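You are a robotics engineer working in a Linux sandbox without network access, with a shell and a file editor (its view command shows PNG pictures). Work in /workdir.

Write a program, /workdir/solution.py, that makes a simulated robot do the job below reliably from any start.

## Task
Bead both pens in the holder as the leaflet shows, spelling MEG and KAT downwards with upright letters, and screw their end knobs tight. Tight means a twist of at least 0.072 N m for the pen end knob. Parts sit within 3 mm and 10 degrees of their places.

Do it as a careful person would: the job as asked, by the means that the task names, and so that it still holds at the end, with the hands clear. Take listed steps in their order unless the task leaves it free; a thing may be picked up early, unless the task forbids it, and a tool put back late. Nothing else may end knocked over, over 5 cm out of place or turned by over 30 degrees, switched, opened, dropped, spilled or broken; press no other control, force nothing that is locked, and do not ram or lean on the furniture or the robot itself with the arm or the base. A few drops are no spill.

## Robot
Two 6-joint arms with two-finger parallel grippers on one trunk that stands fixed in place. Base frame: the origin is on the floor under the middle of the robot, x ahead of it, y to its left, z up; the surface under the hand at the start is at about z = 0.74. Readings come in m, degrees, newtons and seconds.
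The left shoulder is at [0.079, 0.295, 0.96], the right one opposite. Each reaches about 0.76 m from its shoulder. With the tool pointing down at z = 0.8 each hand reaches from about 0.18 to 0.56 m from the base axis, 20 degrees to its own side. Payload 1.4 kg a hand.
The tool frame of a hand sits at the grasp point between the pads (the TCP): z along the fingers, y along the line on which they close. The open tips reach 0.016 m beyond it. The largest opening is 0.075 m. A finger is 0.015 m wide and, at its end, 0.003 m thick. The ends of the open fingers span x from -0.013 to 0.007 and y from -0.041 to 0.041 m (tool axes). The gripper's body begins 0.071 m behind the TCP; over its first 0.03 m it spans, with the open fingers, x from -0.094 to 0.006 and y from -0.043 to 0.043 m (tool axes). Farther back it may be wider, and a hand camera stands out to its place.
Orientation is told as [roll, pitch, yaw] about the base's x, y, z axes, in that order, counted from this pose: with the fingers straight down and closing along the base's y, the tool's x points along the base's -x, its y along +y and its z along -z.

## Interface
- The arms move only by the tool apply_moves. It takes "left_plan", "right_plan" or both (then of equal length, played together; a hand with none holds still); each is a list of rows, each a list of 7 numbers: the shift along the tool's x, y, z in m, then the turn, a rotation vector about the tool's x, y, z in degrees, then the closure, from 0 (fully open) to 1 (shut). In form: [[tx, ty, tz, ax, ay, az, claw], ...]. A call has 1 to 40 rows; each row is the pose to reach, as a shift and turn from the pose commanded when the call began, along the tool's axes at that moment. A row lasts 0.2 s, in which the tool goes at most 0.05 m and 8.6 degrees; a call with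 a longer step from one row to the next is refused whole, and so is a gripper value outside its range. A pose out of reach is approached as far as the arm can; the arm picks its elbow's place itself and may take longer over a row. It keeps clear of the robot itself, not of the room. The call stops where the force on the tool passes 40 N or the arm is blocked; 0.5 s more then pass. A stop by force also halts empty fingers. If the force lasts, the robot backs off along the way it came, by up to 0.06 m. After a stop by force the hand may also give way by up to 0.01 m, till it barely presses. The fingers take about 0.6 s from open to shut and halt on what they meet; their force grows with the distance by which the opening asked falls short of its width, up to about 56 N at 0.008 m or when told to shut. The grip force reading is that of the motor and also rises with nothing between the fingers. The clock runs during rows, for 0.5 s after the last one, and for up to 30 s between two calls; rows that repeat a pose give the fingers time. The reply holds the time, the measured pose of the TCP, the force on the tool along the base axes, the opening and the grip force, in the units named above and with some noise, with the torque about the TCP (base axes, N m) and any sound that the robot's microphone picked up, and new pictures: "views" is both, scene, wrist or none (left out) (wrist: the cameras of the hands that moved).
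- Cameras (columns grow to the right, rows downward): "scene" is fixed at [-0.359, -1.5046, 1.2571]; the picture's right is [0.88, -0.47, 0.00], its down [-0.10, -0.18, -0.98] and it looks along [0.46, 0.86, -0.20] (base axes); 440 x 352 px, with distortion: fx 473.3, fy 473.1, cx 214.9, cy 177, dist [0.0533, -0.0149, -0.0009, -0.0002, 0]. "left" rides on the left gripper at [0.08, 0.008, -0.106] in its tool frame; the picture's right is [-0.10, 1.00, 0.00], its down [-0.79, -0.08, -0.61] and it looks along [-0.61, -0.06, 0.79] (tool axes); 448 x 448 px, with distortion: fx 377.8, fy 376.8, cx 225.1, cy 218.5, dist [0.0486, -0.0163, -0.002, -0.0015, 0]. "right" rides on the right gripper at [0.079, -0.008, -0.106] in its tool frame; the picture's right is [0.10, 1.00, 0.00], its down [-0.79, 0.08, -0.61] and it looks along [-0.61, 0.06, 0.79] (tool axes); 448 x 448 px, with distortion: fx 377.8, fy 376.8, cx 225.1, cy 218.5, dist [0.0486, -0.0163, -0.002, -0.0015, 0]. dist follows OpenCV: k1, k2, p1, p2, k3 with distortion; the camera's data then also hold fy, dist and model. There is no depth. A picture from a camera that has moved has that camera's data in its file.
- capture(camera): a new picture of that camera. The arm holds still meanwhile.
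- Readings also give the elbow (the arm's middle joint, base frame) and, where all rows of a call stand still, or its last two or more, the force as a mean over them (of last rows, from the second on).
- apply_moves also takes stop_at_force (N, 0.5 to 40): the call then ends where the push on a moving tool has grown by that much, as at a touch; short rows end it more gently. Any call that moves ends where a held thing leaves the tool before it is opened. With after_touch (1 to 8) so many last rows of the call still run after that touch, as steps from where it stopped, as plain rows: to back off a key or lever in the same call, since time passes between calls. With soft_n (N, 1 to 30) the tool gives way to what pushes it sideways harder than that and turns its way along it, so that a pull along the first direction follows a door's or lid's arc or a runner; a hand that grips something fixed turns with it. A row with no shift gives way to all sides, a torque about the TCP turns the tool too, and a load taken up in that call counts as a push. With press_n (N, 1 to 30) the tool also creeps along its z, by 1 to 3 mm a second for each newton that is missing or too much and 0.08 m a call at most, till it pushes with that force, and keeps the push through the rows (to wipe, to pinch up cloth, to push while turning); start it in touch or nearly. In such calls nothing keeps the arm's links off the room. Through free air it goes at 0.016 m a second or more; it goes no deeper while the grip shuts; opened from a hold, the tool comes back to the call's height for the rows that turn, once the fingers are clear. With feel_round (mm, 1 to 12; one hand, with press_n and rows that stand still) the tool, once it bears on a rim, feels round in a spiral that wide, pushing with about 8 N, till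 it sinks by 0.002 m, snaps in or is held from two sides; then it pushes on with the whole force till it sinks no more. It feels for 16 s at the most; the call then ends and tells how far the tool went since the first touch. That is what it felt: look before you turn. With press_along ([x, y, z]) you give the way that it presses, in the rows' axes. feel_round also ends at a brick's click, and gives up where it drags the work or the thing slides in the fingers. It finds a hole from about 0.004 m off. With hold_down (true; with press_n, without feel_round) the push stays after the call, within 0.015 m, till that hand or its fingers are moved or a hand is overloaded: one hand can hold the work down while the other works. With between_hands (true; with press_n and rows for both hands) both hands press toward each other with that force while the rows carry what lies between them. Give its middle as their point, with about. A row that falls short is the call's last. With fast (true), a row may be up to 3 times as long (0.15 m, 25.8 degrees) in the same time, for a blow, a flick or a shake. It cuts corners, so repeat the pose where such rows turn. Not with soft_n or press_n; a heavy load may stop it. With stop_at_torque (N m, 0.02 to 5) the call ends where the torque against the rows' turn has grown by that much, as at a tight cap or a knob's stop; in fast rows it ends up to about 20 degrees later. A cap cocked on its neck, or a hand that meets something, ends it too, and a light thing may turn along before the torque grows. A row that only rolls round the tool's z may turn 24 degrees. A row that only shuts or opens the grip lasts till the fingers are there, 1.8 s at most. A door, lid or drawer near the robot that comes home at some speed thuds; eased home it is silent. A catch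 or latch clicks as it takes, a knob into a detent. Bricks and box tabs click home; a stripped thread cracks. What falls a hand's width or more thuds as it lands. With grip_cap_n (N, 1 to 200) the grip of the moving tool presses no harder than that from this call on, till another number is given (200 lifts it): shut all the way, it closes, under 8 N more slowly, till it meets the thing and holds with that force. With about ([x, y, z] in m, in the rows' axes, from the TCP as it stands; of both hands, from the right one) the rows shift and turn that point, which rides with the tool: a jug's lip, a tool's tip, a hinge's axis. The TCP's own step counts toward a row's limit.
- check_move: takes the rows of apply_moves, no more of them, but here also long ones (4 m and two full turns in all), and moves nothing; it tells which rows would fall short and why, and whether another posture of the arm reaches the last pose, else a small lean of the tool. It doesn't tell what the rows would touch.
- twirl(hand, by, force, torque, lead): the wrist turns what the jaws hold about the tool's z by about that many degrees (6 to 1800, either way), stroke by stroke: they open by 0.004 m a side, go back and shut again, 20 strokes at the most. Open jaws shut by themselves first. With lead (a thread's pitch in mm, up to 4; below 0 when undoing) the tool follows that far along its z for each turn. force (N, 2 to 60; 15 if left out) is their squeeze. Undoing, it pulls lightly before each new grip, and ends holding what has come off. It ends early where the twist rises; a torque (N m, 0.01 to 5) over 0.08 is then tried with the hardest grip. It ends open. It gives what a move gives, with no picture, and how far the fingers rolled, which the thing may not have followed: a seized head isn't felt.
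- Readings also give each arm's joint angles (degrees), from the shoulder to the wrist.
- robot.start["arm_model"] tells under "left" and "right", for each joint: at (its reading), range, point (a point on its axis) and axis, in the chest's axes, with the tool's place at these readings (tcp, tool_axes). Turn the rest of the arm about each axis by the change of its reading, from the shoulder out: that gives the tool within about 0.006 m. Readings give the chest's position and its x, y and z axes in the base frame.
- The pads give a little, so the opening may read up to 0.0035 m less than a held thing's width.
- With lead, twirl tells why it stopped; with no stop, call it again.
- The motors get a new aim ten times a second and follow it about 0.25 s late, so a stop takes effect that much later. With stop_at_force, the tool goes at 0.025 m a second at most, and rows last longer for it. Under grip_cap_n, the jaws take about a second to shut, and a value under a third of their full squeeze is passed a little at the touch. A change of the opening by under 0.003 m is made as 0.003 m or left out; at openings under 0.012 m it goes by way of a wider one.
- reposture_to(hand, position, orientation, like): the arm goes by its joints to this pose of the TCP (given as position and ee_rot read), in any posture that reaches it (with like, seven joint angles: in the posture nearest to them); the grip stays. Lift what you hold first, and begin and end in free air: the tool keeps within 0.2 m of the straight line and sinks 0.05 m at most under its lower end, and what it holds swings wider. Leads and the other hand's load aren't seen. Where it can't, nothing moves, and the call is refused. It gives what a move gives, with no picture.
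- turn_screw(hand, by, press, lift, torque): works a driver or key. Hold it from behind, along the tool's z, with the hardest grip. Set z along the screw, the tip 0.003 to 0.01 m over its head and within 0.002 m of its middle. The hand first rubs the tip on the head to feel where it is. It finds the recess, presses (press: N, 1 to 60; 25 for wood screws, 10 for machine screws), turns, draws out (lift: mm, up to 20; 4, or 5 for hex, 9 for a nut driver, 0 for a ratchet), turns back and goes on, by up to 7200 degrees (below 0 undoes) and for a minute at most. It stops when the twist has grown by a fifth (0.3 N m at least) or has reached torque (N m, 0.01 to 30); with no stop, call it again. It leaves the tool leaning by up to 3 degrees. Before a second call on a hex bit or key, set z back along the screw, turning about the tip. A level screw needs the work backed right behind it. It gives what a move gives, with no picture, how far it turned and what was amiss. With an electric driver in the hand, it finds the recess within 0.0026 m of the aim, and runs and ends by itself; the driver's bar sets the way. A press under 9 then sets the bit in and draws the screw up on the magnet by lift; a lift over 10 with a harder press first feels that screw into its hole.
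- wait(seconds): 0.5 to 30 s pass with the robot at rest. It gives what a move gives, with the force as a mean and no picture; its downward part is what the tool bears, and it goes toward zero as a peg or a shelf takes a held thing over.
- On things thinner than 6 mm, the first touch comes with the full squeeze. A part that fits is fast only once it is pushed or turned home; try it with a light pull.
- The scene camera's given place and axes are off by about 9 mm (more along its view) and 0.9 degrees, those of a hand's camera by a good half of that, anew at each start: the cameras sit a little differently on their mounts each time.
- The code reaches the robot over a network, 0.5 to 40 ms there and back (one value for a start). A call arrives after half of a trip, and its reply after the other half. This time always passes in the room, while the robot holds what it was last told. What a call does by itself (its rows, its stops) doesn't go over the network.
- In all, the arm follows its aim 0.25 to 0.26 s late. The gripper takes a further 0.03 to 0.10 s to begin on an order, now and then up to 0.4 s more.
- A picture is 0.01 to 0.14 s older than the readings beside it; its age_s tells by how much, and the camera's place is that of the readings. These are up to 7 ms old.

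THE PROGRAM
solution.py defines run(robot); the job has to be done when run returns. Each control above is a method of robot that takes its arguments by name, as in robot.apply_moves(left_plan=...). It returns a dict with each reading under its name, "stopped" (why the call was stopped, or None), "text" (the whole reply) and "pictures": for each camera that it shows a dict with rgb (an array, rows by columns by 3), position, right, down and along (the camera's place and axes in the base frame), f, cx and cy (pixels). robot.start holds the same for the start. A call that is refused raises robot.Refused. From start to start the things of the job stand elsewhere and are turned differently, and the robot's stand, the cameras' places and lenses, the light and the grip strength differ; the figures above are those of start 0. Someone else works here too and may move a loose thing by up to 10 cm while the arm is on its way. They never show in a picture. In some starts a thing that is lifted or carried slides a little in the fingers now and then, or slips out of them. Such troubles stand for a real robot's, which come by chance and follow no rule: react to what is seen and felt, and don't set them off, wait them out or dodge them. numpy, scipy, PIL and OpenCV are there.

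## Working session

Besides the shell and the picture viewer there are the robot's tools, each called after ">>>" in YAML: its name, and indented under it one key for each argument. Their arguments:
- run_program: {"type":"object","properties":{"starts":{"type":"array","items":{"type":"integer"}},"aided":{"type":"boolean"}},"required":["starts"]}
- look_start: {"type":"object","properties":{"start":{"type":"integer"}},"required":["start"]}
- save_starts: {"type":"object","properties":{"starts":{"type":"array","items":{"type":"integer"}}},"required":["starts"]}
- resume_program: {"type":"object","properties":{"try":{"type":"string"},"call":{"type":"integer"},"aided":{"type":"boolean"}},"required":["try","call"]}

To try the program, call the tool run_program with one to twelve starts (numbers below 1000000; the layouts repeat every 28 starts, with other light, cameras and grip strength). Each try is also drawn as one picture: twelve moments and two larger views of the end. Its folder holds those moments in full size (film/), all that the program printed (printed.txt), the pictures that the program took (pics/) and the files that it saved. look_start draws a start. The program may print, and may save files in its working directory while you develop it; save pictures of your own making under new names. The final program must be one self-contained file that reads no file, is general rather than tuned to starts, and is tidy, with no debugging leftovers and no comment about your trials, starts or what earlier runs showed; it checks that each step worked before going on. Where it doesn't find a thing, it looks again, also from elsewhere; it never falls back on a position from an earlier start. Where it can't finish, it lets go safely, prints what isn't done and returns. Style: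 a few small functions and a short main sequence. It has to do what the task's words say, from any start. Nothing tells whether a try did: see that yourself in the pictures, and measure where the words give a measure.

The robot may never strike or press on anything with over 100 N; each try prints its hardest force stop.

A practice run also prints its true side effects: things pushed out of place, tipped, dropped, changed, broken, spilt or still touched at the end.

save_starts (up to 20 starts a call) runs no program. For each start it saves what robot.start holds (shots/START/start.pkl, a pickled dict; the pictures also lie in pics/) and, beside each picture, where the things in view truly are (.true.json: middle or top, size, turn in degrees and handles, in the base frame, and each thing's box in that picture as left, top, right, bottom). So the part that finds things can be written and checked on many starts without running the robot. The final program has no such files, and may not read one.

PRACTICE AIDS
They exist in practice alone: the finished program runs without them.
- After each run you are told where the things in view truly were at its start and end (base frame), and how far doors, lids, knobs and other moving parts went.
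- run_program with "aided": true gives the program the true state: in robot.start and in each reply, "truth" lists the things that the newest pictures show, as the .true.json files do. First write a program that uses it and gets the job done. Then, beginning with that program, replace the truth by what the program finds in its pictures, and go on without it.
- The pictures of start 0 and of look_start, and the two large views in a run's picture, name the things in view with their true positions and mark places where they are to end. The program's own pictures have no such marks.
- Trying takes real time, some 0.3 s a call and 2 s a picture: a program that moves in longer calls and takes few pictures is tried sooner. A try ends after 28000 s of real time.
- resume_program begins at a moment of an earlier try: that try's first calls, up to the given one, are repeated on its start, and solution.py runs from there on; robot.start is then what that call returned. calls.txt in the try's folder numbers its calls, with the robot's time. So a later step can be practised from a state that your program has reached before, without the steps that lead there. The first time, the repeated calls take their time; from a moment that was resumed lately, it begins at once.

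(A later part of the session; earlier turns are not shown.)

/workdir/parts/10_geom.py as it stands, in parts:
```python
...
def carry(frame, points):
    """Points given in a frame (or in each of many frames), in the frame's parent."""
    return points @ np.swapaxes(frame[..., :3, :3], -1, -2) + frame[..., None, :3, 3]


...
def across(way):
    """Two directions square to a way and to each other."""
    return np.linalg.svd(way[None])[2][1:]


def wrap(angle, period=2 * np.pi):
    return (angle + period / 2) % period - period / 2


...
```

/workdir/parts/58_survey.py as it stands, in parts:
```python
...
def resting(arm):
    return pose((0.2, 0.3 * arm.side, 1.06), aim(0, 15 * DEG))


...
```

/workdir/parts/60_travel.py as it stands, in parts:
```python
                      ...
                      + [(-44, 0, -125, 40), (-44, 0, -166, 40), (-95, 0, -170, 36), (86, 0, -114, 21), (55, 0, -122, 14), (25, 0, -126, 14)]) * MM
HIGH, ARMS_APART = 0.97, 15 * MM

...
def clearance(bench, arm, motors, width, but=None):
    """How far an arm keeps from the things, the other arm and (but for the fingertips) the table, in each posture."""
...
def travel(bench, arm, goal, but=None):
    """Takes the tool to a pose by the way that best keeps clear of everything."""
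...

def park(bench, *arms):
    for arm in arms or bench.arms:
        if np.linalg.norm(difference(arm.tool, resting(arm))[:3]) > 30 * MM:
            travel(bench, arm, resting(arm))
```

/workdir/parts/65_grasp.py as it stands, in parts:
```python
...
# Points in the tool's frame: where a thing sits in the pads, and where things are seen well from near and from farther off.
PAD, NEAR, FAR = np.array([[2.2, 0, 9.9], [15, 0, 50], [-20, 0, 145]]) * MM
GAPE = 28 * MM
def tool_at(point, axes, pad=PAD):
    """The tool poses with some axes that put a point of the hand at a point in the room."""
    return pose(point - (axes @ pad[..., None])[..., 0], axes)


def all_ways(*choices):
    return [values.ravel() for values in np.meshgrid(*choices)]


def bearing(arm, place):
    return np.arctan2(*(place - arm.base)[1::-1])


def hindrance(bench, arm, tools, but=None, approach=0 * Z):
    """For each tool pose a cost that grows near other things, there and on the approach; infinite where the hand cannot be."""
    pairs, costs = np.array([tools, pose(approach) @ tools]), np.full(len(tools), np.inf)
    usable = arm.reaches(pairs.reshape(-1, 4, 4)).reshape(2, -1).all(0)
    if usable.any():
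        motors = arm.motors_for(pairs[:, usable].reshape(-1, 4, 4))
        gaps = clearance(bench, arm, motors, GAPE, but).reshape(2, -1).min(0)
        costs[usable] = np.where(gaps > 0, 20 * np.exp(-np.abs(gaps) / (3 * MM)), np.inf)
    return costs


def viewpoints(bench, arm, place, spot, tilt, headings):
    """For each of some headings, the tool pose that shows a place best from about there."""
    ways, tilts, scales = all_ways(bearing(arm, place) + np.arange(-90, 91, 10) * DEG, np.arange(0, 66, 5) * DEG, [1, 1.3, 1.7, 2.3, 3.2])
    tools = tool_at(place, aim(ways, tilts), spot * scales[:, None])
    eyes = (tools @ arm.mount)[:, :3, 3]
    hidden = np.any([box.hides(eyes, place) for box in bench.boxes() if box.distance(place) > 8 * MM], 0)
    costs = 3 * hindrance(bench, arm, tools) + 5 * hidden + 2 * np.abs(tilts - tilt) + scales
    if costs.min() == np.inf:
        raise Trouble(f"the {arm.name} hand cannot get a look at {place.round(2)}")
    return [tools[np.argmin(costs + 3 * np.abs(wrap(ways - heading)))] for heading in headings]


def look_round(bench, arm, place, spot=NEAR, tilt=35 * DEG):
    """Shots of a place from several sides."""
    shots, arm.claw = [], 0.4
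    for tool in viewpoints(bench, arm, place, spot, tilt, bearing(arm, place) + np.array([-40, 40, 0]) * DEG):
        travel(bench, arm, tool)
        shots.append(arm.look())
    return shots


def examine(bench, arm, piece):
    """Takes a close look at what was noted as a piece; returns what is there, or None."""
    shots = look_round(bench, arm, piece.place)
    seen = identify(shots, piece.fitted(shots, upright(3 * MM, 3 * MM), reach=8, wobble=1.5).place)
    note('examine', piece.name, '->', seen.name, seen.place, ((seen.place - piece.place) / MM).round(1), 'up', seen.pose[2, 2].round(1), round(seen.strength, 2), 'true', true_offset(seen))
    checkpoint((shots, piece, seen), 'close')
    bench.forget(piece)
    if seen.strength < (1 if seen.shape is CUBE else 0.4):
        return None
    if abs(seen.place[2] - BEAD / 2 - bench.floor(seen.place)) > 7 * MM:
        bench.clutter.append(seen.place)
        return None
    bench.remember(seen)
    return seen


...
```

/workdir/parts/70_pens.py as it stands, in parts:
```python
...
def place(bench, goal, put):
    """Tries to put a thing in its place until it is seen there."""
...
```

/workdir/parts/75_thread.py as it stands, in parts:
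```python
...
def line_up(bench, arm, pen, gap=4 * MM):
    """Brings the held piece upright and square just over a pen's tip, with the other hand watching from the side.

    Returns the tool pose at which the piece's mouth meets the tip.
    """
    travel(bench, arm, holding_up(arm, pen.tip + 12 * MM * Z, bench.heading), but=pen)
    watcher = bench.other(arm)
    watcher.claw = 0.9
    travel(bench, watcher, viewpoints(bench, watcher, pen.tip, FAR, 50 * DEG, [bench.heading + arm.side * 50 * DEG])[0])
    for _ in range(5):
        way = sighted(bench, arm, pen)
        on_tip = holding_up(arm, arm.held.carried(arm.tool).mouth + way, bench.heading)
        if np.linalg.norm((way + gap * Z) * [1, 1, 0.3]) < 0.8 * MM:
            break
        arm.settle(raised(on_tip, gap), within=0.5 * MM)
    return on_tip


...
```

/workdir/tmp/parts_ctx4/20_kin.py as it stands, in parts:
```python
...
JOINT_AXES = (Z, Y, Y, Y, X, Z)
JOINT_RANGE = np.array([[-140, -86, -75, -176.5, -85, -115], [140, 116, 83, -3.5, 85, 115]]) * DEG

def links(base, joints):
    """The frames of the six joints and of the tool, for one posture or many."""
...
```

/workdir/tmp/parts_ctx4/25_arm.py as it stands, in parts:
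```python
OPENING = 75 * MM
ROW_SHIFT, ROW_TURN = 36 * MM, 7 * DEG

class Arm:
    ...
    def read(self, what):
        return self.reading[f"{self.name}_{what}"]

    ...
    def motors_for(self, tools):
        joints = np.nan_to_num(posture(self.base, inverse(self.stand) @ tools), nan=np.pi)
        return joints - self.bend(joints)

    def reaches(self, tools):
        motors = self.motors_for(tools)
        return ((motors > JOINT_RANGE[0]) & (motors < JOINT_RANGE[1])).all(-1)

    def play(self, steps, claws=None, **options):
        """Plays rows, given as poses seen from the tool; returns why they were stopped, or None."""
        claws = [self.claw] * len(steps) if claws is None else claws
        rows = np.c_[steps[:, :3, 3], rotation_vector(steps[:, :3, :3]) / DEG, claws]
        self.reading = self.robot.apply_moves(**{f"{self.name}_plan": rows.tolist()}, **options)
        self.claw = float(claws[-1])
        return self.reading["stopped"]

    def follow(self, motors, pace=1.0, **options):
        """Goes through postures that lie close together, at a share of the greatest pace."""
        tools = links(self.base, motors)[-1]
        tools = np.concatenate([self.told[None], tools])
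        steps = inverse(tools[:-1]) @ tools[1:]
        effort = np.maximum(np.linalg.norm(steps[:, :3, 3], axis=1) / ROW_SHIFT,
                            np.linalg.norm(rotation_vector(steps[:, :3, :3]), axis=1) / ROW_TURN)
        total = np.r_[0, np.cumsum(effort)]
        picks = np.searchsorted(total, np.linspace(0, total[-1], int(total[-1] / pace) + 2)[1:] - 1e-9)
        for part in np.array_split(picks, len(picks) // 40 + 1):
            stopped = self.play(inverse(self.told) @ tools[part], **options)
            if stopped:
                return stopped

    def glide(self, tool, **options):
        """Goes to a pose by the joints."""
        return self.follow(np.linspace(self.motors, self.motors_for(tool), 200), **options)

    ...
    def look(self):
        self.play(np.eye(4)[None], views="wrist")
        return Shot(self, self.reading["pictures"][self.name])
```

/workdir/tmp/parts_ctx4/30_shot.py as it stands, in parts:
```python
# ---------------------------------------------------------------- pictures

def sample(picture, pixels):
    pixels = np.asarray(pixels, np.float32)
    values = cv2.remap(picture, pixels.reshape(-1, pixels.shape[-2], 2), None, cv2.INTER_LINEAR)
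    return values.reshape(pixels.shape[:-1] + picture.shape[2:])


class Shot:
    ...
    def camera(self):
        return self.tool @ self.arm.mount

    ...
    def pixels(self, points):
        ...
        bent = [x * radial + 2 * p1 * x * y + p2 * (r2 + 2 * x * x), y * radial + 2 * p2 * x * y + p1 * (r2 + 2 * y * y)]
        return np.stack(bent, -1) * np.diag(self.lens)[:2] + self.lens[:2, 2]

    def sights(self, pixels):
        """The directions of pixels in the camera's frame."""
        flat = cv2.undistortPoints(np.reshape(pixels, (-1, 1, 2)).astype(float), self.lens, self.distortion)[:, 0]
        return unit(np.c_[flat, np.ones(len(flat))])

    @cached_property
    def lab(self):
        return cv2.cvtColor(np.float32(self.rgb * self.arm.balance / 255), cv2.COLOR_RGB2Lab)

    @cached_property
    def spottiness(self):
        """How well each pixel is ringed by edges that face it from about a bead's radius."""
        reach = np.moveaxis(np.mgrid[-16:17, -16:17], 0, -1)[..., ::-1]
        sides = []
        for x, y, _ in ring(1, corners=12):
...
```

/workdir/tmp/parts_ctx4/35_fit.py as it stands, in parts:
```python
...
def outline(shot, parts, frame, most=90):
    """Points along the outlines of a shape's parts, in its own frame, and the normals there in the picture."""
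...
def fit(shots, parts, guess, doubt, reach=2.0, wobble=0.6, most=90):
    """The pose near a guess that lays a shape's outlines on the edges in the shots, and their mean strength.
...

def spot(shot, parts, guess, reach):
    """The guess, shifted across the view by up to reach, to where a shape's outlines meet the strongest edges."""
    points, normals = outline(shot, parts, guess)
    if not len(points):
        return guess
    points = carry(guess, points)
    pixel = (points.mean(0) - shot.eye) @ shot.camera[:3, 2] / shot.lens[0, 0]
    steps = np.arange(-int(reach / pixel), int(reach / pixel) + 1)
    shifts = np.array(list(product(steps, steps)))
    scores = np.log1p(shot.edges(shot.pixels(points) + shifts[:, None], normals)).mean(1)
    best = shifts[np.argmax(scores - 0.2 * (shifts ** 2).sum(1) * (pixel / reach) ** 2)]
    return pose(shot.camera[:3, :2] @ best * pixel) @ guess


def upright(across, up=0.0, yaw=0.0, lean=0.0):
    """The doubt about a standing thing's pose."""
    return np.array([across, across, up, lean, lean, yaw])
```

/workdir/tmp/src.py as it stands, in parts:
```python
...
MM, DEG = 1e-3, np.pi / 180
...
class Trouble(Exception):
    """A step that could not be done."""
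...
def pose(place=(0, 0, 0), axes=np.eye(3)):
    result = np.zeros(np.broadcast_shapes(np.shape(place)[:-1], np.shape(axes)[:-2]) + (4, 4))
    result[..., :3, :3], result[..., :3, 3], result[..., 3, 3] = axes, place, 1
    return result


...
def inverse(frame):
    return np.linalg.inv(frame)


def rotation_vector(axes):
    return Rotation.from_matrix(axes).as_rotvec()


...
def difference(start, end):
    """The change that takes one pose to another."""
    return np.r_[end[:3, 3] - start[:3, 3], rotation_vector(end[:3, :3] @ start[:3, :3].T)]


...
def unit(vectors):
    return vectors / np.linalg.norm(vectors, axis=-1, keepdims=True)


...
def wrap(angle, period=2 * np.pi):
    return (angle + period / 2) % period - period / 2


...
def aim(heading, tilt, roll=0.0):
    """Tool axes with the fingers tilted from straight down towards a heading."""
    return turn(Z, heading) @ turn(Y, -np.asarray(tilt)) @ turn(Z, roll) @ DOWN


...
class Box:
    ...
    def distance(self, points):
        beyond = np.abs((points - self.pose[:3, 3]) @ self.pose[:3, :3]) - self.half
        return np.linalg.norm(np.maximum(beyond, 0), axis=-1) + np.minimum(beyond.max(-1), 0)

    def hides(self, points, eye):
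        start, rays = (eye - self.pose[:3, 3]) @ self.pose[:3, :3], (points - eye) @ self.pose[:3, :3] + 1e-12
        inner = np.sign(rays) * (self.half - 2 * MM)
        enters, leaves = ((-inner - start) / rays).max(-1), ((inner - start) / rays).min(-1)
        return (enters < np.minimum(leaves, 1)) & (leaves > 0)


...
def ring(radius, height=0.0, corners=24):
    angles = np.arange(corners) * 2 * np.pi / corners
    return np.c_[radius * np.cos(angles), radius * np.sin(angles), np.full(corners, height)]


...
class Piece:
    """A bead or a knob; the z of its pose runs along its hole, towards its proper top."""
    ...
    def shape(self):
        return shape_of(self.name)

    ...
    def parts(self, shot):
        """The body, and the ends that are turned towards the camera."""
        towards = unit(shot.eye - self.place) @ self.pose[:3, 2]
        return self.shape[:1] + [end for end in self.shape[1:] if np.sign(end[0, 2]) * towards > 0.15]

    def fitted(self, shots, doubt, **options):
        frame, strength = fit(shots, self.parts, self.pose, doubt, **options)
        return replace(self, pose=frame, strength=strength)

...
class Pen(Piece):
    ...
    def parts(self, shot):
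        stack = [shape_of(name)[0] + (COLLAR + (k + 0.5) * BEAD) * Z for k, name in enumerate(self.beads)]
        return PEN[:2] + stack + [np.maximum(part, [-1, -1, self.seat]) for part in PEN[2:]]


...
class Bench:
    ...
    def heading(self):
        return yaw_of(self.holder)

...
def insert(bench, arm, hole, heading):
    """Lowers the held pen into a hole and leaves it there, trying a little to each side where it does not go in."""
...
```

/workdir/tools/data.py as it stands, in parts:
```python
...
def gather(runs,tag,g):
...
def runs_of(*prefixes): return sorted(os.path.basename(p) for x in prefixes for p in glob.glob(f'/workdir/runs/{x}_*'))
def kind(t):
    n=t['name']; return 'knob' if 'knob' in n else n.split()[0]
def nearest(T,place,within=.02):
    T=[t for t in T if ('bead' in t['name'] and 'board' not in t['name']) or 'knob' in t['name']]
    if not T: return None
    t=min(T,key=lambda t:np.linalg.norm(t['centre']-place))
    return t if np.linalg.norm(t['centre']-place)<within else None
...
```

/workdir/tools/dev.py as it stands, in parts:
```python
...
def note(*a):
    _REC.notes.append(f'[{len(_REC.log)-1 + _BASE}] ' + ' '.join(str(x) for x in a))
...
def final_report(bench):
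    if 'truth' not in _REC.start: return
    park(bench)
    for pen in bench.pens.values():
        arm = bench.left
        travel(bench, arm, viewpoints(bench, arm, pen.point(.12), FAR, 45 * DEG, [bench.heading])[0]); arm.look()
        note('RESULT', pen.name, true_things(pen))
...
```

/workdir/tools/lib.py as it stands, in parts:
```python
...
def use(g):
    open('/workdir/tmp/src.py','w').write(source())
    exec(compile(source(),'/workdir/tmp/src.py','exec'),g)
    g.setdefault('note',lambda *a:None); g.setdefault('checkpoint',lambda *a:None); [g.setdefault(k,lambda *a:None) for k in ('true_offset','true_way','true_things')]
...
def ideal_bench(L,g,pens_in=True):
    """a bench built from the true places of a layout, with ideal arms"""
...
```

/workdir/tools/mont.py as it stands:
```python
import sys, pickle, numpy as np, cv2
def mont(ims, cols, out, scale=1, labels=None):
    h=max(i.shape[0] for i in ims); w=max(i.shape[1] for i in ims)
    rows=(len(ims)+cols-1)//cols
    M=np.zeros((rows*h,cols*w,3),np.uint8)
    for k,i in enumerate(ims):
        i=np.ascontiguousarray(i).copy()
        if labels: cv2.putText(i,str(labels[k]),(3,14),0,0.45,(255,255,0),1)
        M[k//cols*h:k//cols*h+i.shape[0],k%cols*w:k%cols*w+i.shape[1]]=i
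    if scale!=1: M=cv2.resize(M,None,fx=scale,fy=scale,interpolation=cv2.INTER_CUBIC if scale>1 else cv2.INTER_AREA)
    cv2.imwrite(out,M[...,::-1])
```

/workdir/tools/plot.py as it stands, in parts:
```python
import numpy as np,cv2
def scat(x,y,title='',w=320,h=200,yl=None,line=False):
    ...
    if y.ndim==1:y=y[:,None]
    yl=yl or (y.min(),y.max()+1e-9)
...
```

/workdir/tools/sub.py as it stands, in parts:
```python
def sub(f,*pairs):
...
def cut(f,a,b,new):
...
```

View /workdir/tmp/a.png

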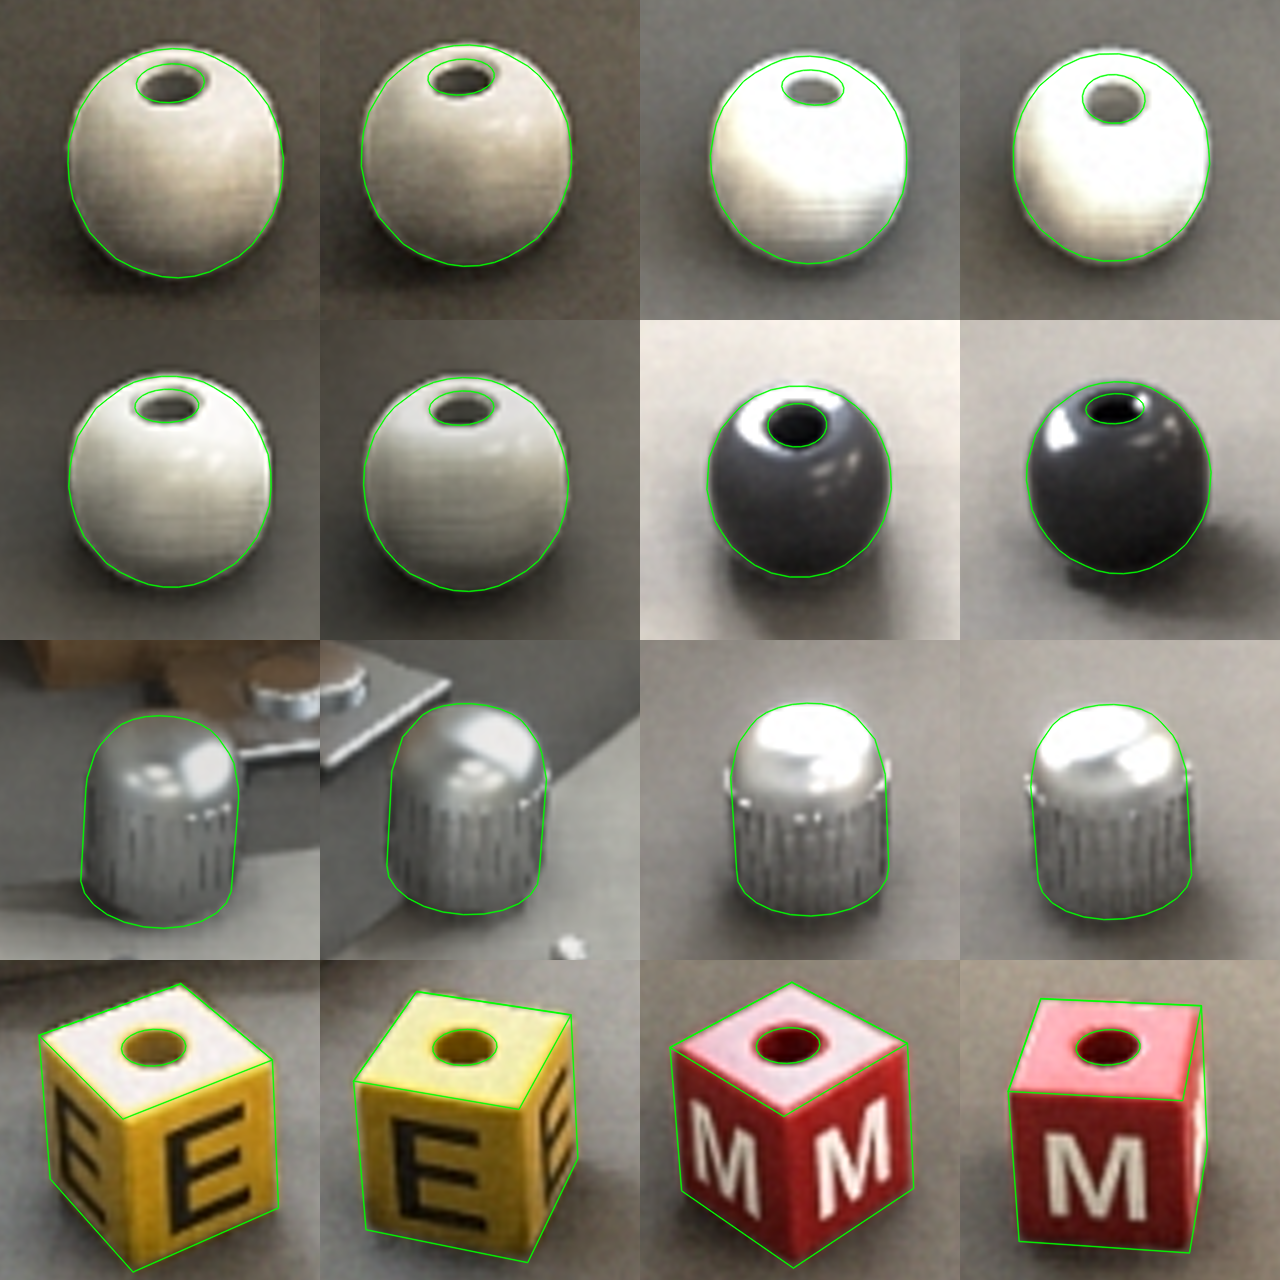

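```bash
cd /workdir && cp -r parts tmp/parts_ctx5 && cat > tools/ed.py <<'EOF'
from sub import *
sub('20_kin.py','[[-140, -86, -75, -176.5','[[-140, -86, -62, -176.5')
sub('25_arm.py','ROW_SHIFT, ROW_TURN = 36 * MM, 7 * DEG','ROW_SHIFT, ROW_TURN, ROW_BEND = 36 * MM, 7 * DEG, 6 * DEG')
cut('25_arm.py','    def follow(','    def glide(','''    def follow(self, motors, pace=1.0, **options):
        """Goes through postures that lie close together, at a share of the greatest pace and slower at the end."""
        motors = np.r_[self.motors[None], motors]
        tools = links(self.base, motors)[-1]
        steps = inverse(tools[:-1]) @ tools[1:]
        efforts = [np.linalg.norm(steps[:, :3, 3], axis=1) / ROW_SHIFT, np.abs(np.diff(motors[:, :3], axis=0)).max(1) / ROW_BEND,
                   np.linalg.norm(rotation_vector(steps[:, :3, :3]), axis=1) / ROW_TURN]
        total = np.r_[0, np.cumsum(np.max(efforts, 0))] / pace
        rows_left = np.arange(int(total[-1]) + 3)[::-1]
        stops = total[-1] - rows_left ** 2 / (rows_left + 2 * pace)
        picks = np.searchsorted(total, stops[stops >= 0] - 1e-9)
        for part in np.array_split(picks, len(picks) // 40 + 1):
            stopped = self.play(inverse(self.told) @ tools[part], **options)
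            if stopped:
                return stopped

''')
sub('58_survey.py','pose((0.2, 0.3 * arm.side, 1.06), aim(0, 15 * DEG))','pose((0.21, 0.31 * arm.side, 1.07), aim(0, 25 * DEG))')
sub('60_travel.py','HIGH, ARMS_APART = 0.97, 15 * MM','HIGH, ARMS_APART = 0.97, 50 * MM')
cut('60_travel.py','def park(',None,'''def park(bench, *arms):
    """Draws the arms back, first the one that is less in the thick of things."""
    for arm in sorted(arms or bench.arms, key=lambda arm: -np.linalg.norm(arm.tool[:3, 3] - bench.holder[:3, 3])):
        if np.linalg.norm(difference(arm.tool, resting(arm))[:3]) > 30 * MM:
            travel(bench, arm, resting(arm))


''')
sub('65_grasp.py','[[2.2, 0, 9.9], [15, 0, 50], [-20, 0, 145]]','[[2.2, 0, 9.9], [15, 0, 50], [0, 0, 145]]')
cut('65_grasp.py','def hindrance(','def examine(','''def hindrance(bench, arm, tools, but=None, approach=0 * Z):
    """For each tool pose a cost that grows near other things, there and on the approach, and as the elbow straightens."""
    pairs, costs = np.array([tools, pose(approach) @ tools]), np.full(len(tools), np.inf)
    usable = arm.reaches(pairs.reshape(-1, 4, 4)).reshape(2, -1).all(0)
    if usable.any():
        motors = arm.motors_for(pairs[:, usable].reshape(-1, 4, 4))
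        gaps = clearance(bench, arm, motors, GAPE, but).reshape(2, -1).min(0)
        slack = motors[:, 2].reshape(2, -1).min(0) - JOINT_RANGE[0, 2]
        costs[usable] = np.where(gaps > 0, 20 * np.exp(-np.abs(gaps) / (3 * MM)), np.inf) + np.exp(-slack / (10 * DEG))
    return costs


def viewpoints(bench, arm, place, spot, tilt, heading=None, count=1):
    """Tool poses that show a place well, each from another side, at about a tilt and a heading."""
    ways, tilts, scales = all_ways(bearing(arm, place) + np.arange(-100, 101, 10) * DEG, np.arange(-10, 66, 5) * DEG, [1, 1.3, 1.7, 2.3, 3.2])
    tools = tool_at(place, aim(ways, tilts), spot * scales[:, None])
    eyes = (tools @ arm.mount)[:, :3, 3]
    boxes = [box for box in bench.boxes() if box.distance(place) > 8 * MM]
    hidden = np.mean([np.any([box.hides(eyes, point) for box in boxes], 0) for point in place + ring(12 * MM, corners=6)], 0)
    costs = 3 * hindrance(bench, arm, tools) + 20 * hidden + 2 * np.abs(tilts - tilt) + scales
    costs += 0.3 * np.abs(ways - bearing(arm, place)) if heading is None else 3 * np.abs(wrap(ways - heading))
    if costs.min() == np.inf:
        raise Trouble(f"the {arm.name} hand cannot get a look at {place.round(2)}")
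    chosen, sights = [], unit(eyes - place)
    for _ in range(count):
        chosen.append(np.argmin(costs))
        costs += 5 * np.exp((sights @ sights[chosen[-1]] - 1) / 0.1)
    note('  views', arm.name, [(round(ways[k] / DEG), round(tilts[k] / DEG), scales[k], round(hidden[k], 1)) for k in chosen])
    return tools[sorted(chosen, key=lambda k: ways[k])]


def look_round(bench, arm, place, spot=NEAR, tilt=35 * DEG, count=3):
    """Shots of a place from several sides."""
    shots, arm.claw = [], 0.4
    for tool in viewpoints(bench, arm, place, spot, tilt, count=count):
        travel(bench, arm, tool)
        shots.append(arm.look())
    return shots


''')
sub('70_pens.py','45 * DEG, [bench.heading])[0]','45 * DEG, bench.heading)[0]')
sub('75_thread.py','50 * DEG, [bench.heading + arm.side * 50 * DEG])[0]','50 * DEG, bench.heading + arm.side * 50 * DEG)[0]')
s=open('/workdir/tools/dev.py').read()
s=s.replace("45 * DEG, [bench.heading])[0]","45 * DEG, bench.heading)[0]")
open('/workdir/tools/dev.py','w').write(s)
EOF
python3 tools/ed.py; cat tools/t46.py; sed -n 80,120p tools/lib.py
```

```text
from lib import *
import time
use(globals())
N=[]
def note(*a): N.append(a)
for L in map(int,sys.argv[1:]):
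    out=[];b=ideal_bench(L,globals(),True);t0=time.time()
    for p in b.pieces:
        if p.name in('pink','teal'): continue
        k=0 if p.name in('white','green','yellow','red') else 1
        N.clear();r=[best_grasp(b,a,p,carry(b.holder,SOCKETS)[k])[0] for a in b.arms];n=N[np.argmin(r)]
        if min(r)>3: out.append(f'{p.name} {n[1][0]} {n[3]} {n[5].astype(int).tolist()}'.replace(', ',' '))
    print(L,round(time.time()-t0),'; '.join(out),flush=True)
    r=get('pen rack');r=r[0] if r else dict(centre=[.52,.19,.76],yaw=-90)
    b.rack=pose((*r['centre'][:2],.78),turn(Z,(r['yaw']+90)*DEG))
    r=get('peg board');r=r[0] if r else dict(centre=g['carry'](b.holder,np.array([[.015,-.2,0]]))[0],yaw=-90)
    b.board=pose((*r['centre'][:2],.748),turn(Z,(r['yaw']+90)*DEG))
    for t in T:
        if _shape_of(t,g) is None: continue
        n='knob' if 'knob' in t['name'] else t['name'].split()[0]
        b.pieces.append(g['Piece'](n,pose(t['centre'],turn(Z,t['yaw']*DEG)@turn(Y,(90 if t['tilt']>20 else 0)*DEG)),1.5))
    for k,n in enumerate(('pink','teal')):
        b.pens[n]=g['Pen'](n,pose(g['carry'](b.holder,g['SOCKETS'])[k]-.04*Z,b.holder[:3,:3]) if pens_in else pose(g['carry'](b.rack,g['RACK_HOLES'])[k]-.034*Z,b.rack[:3,:3]))
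    for a in b.arms:
        m=a.motors_for(pose((0.2,0.3*a.side,1.06),g['aim'](0,15*DEG)))
        ja=np.insert(m/DEG*[-a.side,1,1,1,a.side,a.side]+[0,0,90,90,90,0],2,0)
        a.reading=dict(a.reading);a.reading[f'{a.name}_joint angles']=ja
    return b
_shape_of=shape_of
```

```bash
cd /workdir && sed -i "s/m=a.motors_for(pose((0.2,0.3\*a.side,1.06),g\['aim'\](0,15\*DEG)))/m=a.motors_for(g['resting'](a))/" tools/lib.py && cd tools && (python3 t46.py $(seq 0 13) > ../tmp/o1.txt & python3 t46.py $(seq 14 27) > ../tmp/o2.txt; wait); cat ../tmp/o1.txt ../tmp/o2.txt | cut -c1-250; python3 -c "
from lib import *
use(globals())
b=ideal_bench(0,globals())
print(b.left.motors/DEG)"
```

```text
0 10 white l 12.5 [-49 50 -15 0 49]; blue r 10.5 [1 45 -30 24 43]; green r 7.4 [-11 40 -15 13 38]
1 8 red l 4.7 [-99 45 0 20 45]; knob r 12.1 [14 40 0 0 130]
2 10 yellow r 5.3 [8 45 0 0 45]; red r 5.1 [37 45 0 20 45]
3 10 white r 6.1 [8 40 0 0 40]; black l 10.2 [-58 25 45 0 18]; orange r 15.0 [21 50 45 34 38]
4 9 green r 12.4 [-19 20 0 0 -45]; red l 16.2 [-50 50 -45 35 44]; purple l 11.5 [-73 30 30 16 27]
5 10 yellow r 5.3 [14 45 0 0 45]
6 8 
7 9 yellow r 6.3 [-16 40 0 0 40]; white r 6.0 [11 35 0 0 35]
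8 10 
9 9 black l 6.6 [-2 0 30 0 0]
10 9 red l 4.4 [-49 35 0 20 35]; white r 11.6 [-3 45 -30 0 41]; orange r 28.0 [25 60 60 41 -49]; knob l 3.4 [-6 45 0 0 45]
11 8 white r 25.4 [36 65 60 0 47]; black l 12.4 [-2 45 30 0 41]; orange r 6.5 [27 45 0 0 45]
12 12 purple l 8.6 [-28 25 -30 14 23]
13 12 
14 11 green r 6.2 [47 40 0 0 40]; yellow r 6.2 [30 30 0 0 30]; red l 7.1 [-62 45 0 40 45]
15 9 blue r 6.7 [-12 40 0 10 40]
16 10 green l 4.8 [-11 40 0 30 40]; yellow l 4.8 [-36 45 0 0 45]; white r 6.1 [11 35 0 0 35]; black l 6.3 [-100 40 0 0 40]
17 10 
18 10 white l 3.9 [-87 30 0 0 30]; green r 6.5 [-41 0 -60 0 0]; knob r 10.4 [26 25 -45 18 19]
19 10 yellow r 13.0 [-29 0 -60 10 -180]; black r 6.7 [1 15 -15 0 15]
20 10 yellow r 4.6 [64 45 0 20 45]
21 11 purple r 10.4 [67 35 -30 17 32]
22 9 white r 5.5 [61 45 0 0 45]; red l 4.1 [-91 45 0 0 45]
23 10 red r 13.7 [72 35 -45 26 28]; black l 7.7 [-44 45 -15 0 44]
24 11 orange r 13.0 [0 50 -30 25 48]; black r 3.6 [26 45 0 0 45]
25 10 white l 12.5 [-12 30 -45 0 22]; green r 10.6 [7 45 -30 22 39]
26 9 green r 6.1 [30 35 0 0 35]; yellow r 6.3 [-30 35 0 0 35]; purple l 8.7 [-16 15 30 22 12]; orange r 14.8 [-43 0 -45 15 0]
27 9 
[  4.7321 -34.2184  17.4532  -8.1599  -1.998   -4.2905]
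```

```bash
cd /workdir && cat > tools/ed.py <<'EOF'
from sub import *
sub('30_shot.py','''    @cached_property
    def clear(self):''','''    def agreement(self, pixels, normals):
        """From -1 to 1, how clearly there are edges across the normals at some pixels, whatever their contrast."""
        x, y = normals.T
        slopes = sample(self.slopes, pixels)
        return (slopes * np.c_[x * x - y * y, 2 * x * y, y * y - x * x]).sum(-1) / (slopes[..., 0] + slopes[..., 2] + GRAIN)

    @cached_property
    def clear(self):''','''# ---------------------------------------------------------------- pictures
''','''# ---------------------------------------------------------------- pictures

GRAIN = 4

''')
cut('35_fit.py','def spot(','def upright(','''def spot(shots, parts, guess, doubt, wobble=0):
    """The guess, shifted by up to three times each row of doubt, to where its outlines agree best with the shots."""
    steps = np.stack(all_ways(*[np.linspace(-3, 3, 2 * int(np.linalg.norm(row) / 0.15 / MM) + 3) for row in doubt]), -1)
    places, scores = guess[:3, 3] + steps @ doubt, -0.015 * (steps ** 2).sum(1)
    for shot in shots:
        points, normals = outline(shot, parts(shot) if callable(parts) else parts, guess, 60)
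        if len(points):
            moves = shot.pixels(places) - shot.pixels(guess[:3, 3])
            low, high = moves.min(0) - 1, moves.max(0) + 2
            shifts = np.stack(np.meshgrid(*map(np.arange, low, high)), -1)
            sums = shot.agreement(shot.pixels(carry(guess, points)) + shifts[:, :, None], normals).mean(-1)
            sums = cv2.dilate(np.float32(sums), cv2.getStructuringElement(cv2.MORPH_ELLIPSE, (2 * wobble + 1,) * 2))
            scores = scores + sample(sums, (moves - low)[:, None]).ravel() / len(shots)
    return pose(places[np.argmax(scores)], guess[:3, :3])


''')
sub('65_grasp.py','''def all_ways(*choices):
    return [values.ravel() for values in np.meshgrid(*choices)]


''','')
sub('10_geom.py','''def wrap(''','''def all_ways(*choices):
    return [values.ravel() for values in np.meshgrid(*choices)]


def wrap(''')
sub('30_shot.py','''    pixels = np.asarray(pixels, np.float32)
    values = cv2.remap(picture, pixels.reshape(-1, pixels.shape[-2], 2), None, cv2.INTER_LINEAR)
    return values.reshape(pixels.shape[:-1] + picture.shape[2:])''','''    """A picture's values between its pixels."""
    count = np.size(pixels) // 2
    rows = np.resize(np.float32(pixels), (count // 1000 + 1, min(count, 1000), 2))
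    values = cv2.remap(picture, rows, None, cv2.INTER_LINEAR).reshape(-1, *picture.shape[2:])
    return values[:count].reshape(np.shape(pixels)[:-1] + picture.shape[2:])''')
sub('35_fit.py','(moves - low)[:, None]).ravel()','moves - low)')
EOF
python3 tools/ed.py; cat > tools/t55.py <<'EOF'
import sys,time; sys.path.insert(0,'/workdir/tools')
from data import *
use(globals())
D=gather(runs_of('024'),'close',globals())
done=set();ims=[]
def agree(shots,p):
    v=[]
    for sh in shots:
        q=replace(p,pose=fit([sh],p.parts,p.pose,np.c_[across(p.place-sh.eye)*MM,np.zeros((2,3))],wobble=0)[0])
        pts,nor=outline(sh,q.parts(sh),q.pose)
        if len(pts): v.append(sh.agreement(sh.pixels(carry(q.pose,pts)),nor).mean())
    return np.mean(v)
def texture(shots,place):
    disc=np.vstack([ring(r*MM,corners=16) for r in (1,2,3,4,5)]);v=[];l=[]
    for sh in shots:
        px=sh.pixels(place+disc@sh.camera[:3,:3].T);s=sample(sh.slopes,px)
        L=sh.lab[...,0];lap=np.abs(cv2.GaussianBlur(L,(0,0),.6)-cv2.GaussianBlur(L,(0,0),1.8))
        v.append(np.percentile(sample(lap,px),60));l.append(np.median(sample(L,px))/np.median(L[sh.clear>0]))
    return np.mean(v),np.mean(l)
for run,c,(shots,piece,seen),T in D:
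    if isinstance(piece,Pen): continue
    t=nearest(T,piece.place,.025)
    k=kind(t) if t else None
    key=(run,k,tuple(np.round(t['centre'] if t else piece.place,2)),piece.place.round(2)[0] if k=='knob' else 0)
    if k not in ('white','knob','black',None) or key in done: continue
    done.add(key);out=[];t0=time.time()
    z=.747 if t is None else t['centre'][2]
    for name in ('white','knob'):
        p=Piece(name,pose((*piece.place[:2],z)))
        p=replace(p,pose=spot(shots,p.parts,p.pose,np.diag([5,5,1.5])*MM,wobble=2))
        p=p.fitted(shots,upright(MM,MM),wobble=2)
        out.append(f"{name} {agree(shots,p):.2f} {p.strength:.2f} {((t['centre']-p.place)/MM).round() if t else ''} tex {np.round(texture(shots,p.place),2)}")
    print(run[-2:],c,k,piece.name,' | '.join(out),round(time.time()-t0,1))
EOF
python3 tools/t55.py | sort -k3,3 -s
```

```text
28 128 None white white 0.16 0.53  tex [0.36 0.53] | knob 0.06 0.22  tex [0.31 0.58] 0.4
28 141 None white white 0.17 0.71  tex [4.88 1.4 ] | knob 0.11 0.69  tex [0.82 1.61] 0.3
28 147 None white white 0.16 0.72  tex [3.85 0.84] | knob 0.16 0.77  tex [3.19 0.57] 0.4
28 179 None knob white 0.35 0.98  tex [5.59 1.8 ] | knob 0.24 0.83  tex [4.82 1.76] 0.3
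28 623 None white white 0.35 0.94  tex [5.55 1.82] | knob 0.23 0.85  tex [4.64 1.75] 0.3
28 956 None white white 0.36 0.97  tex [5.62 1.81] | knob 0.24 0.84  tex [4.43 1.87] 0.3
36 626 None white white 0.35 0.89  tex [4.73 1.6 ] | knob 0.29 0.85  tex [4.86 1.65] 0.4
36 739 None knob white 0.37 0.91  tex [4.39 1.62] | knob 0.31 0.87  tex [5.5  1.67] 0.3
40 187 None white white 0.37 0.85  tex [3.7  1.55] | knob 0.29 0.81  tex [4.46 1.61] 0.4
40 326 None knob white 0.13 0.58  tex [1.15 1.07] | knob 0.08 0.45  tex [1.07 0.81] 0.4
28 154 black black white 0.60 0.83 [-8. -1.  3.] tex [1.3  0.35] | knob 0.40 0.54 [-4. -4.  0.] tex [0.78 0.33] 0.4
28 160 black black white 0.78 1.35 [-8. -1.  3.] tex [1.51 0.36] | knob 0.57 0.93 [-5. -4.  1.] tex [0.87 0.33] 0.4
29 240 black black white 0.75 1.07 [ 3. -5.  2.] tex [1.22 0.37] | knob 0.63 0.76 [ 7. -2. -1.] tex [1.16 0.36] 0.3
33 287 black black white 0.64 1.09 [-5.  3.  1.] tex [1.07 0.25] | knob 0.46 0.81 [-0.  1. -2.] tex [0.82 0.24] 0.3
34 163 black black white 0.51 0.73 [4. 5. 2.] tex [0.98 0.26] | knob 0.34 0.54 [5. 4. 2.] tex [0.73 0.26] 0.4
35 156 black black white 0.37 0.61 [-6.  3. -0.] tex [1.77 0.53] | knob 0.30 0.33 [-8.  4. -2.] tex [1.8 0.6] 0.3
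36 170 black black white 0.60 0.85 [ 6. -3.  1.] tex [1.58 0.36] | knob 0.47 0.68 [ 6. -5. -0.] tex [1.78 0.37] 0.3
36 639 black black white 0.73 0.99 [ 4. -4.  1.] tex [0.95 0.37] | knob 0.54 0.68 [ 9. -5. -1.] tex [0.73 0.38] 0.4
40 194 black black white 0.60 0.95 [-1. -3.  3.] tex [0.97 0.36] | knob 0.37 0.63 [ 2. -6.  2.] tex [0.59 0.33] 0.3
40 212 black black white 0.79 1.62 [-1. -3.  5.] tex [1.17 0.28] | knob 0.63 1.19 [ 2. -6.  2.] tex [1.04 0.26] 0.4
28 166 knob knob white 0.29 0.55 [-4. -3.  1.] tex [2.27 0.9 ] | knob 0.65 1.02 [-3. -5. -0.] tex [2.12 0.87] 0.4
28 172 knob knob white 0.31 0.65 [-4. -4.  1.] tex [1.59 0.82] | knob 0.72 1.18 [-3. -6. -1.] tex [1.6  0.81] 0.4
28 636 knob knob white 0.30 0.55 [-7. -2.  3.] tex [2.25 0.98] | knob 0.65 0.99 [-3. -5. -0.] tex [1.99 0.9 ] 0.4
28 642 knob knob white 0.34 0.65 [-7. -1.  2.] tex [1.99 0.88] | knob 0.71 1.17 [-3. -5. -0.] tex [1.77 0.81] 0.3
28 970 knob knob white 0.35 0.61 [-5. -4.  2.] tex [1.79 1.2 ] | knob 0.62 0.88 [-2. -1. -0.] tex [1.83 1.17] 0.3
36 632 knob knob white 0.36 0.72 [ 8. -4.  1.] tex [1.95 1.15] | knob 0.59 0.92 [ 8. -3. -0.] tex [2.33 1.22] 0.4
36 645 knob knob white 0.26 0.66 [11. -7.  1.] tex [1.72 0.72] | knob 0.65 1.13 [ 6. -5. -0.] tex [1.94 0.79] 0.4
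36 732 knob knob white 0.20 0.70 [ 7. -5.  2.] tex [1.21 0.75] | knob 0.65 1.10 [ 6. -6. -0.] tex [1.79 0.77] 0.4
40 200 knob knob white 0.35 0.59 [ 1. -3.  4.] tex [2.2 1. ] | knob 0.58 0.96 [ 3. -6.  2.] tex [2.2  0.94] 0.3
40 206 knob knob white 0.33 0.70 [ 0. -6.  2.] tex [2.07 0.86] | knob 0.63 1.15 [  4. -10.  -0.] tex [1.89 0.81] 0.4
28 134 white white white 0.79 1.37 [-5. -3.  0.] tex [0.94 1.17] | knob 0.46 0.81 [-5. -3. -0.] tex [0.91 1.23] 0.4
28 248 white white white 0.88 1.74 [-3. -4. -1.] tex [0.72 1.57] | knob 0.46 1.02 [-5. -2. -0.] tex [0.83 1.81] 0.4
29 117 white white white 0.79 1.40 [ 6. -2. -0.] tex [0.87 1.72] | knob 0.50 0.95 [ 4. -2. -0.] tex [1.04 1.82] 0.4
33 281 white white white 0.01 0.03 [ 13. -12.  -0.] tex [0.37 1.02] | knob 0.00 0.03 [ 14. -13.  -0.] tex [0.37 1.02] 0.4
34 118 white white white 0.92 1.86 [ 9.  5. -0.] tex [0.66 1.85] | knob 0.71 1.30 [ 5.  3. -0.] tex [2.38 1.85] 0.4
35 116 white white white 0.87 1.67 [-3.  2.  0.] tex [0.62 1.37] | knob 0.46 0.99 [-3.  3. -0.] tex [0.79 1.52] 0.3
36 133 white white white 0.81 1.50 [ 9. -5.  1.] tex [0.9  1.17] | knob 0.39 0.81 [ 8. -6. -0.] tex [1.13 1.29] 0.4
36 619 white white white 0.70 1.23 [ 8. -6.  1.] tex [1.2  1.13] | knob 0.44 0.85 [ 5. -4.  1.] tex [1.15 1.34] 0.4
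40 174 white white white 0.73 1.34 [ 2. -6.  2.] tex [1.11 1.19] | knob 0.35 0.74 [ 3. -7.  1.] tex [1.16 1.2 ] 0.3
40 180 white white white 0.57 0.95 [ 2. -6.  2.] tex [0.95 1.14] | knob 0.36 0.62 [ 1. -6.  2.] tex [0.88 1.18] 0.4
```

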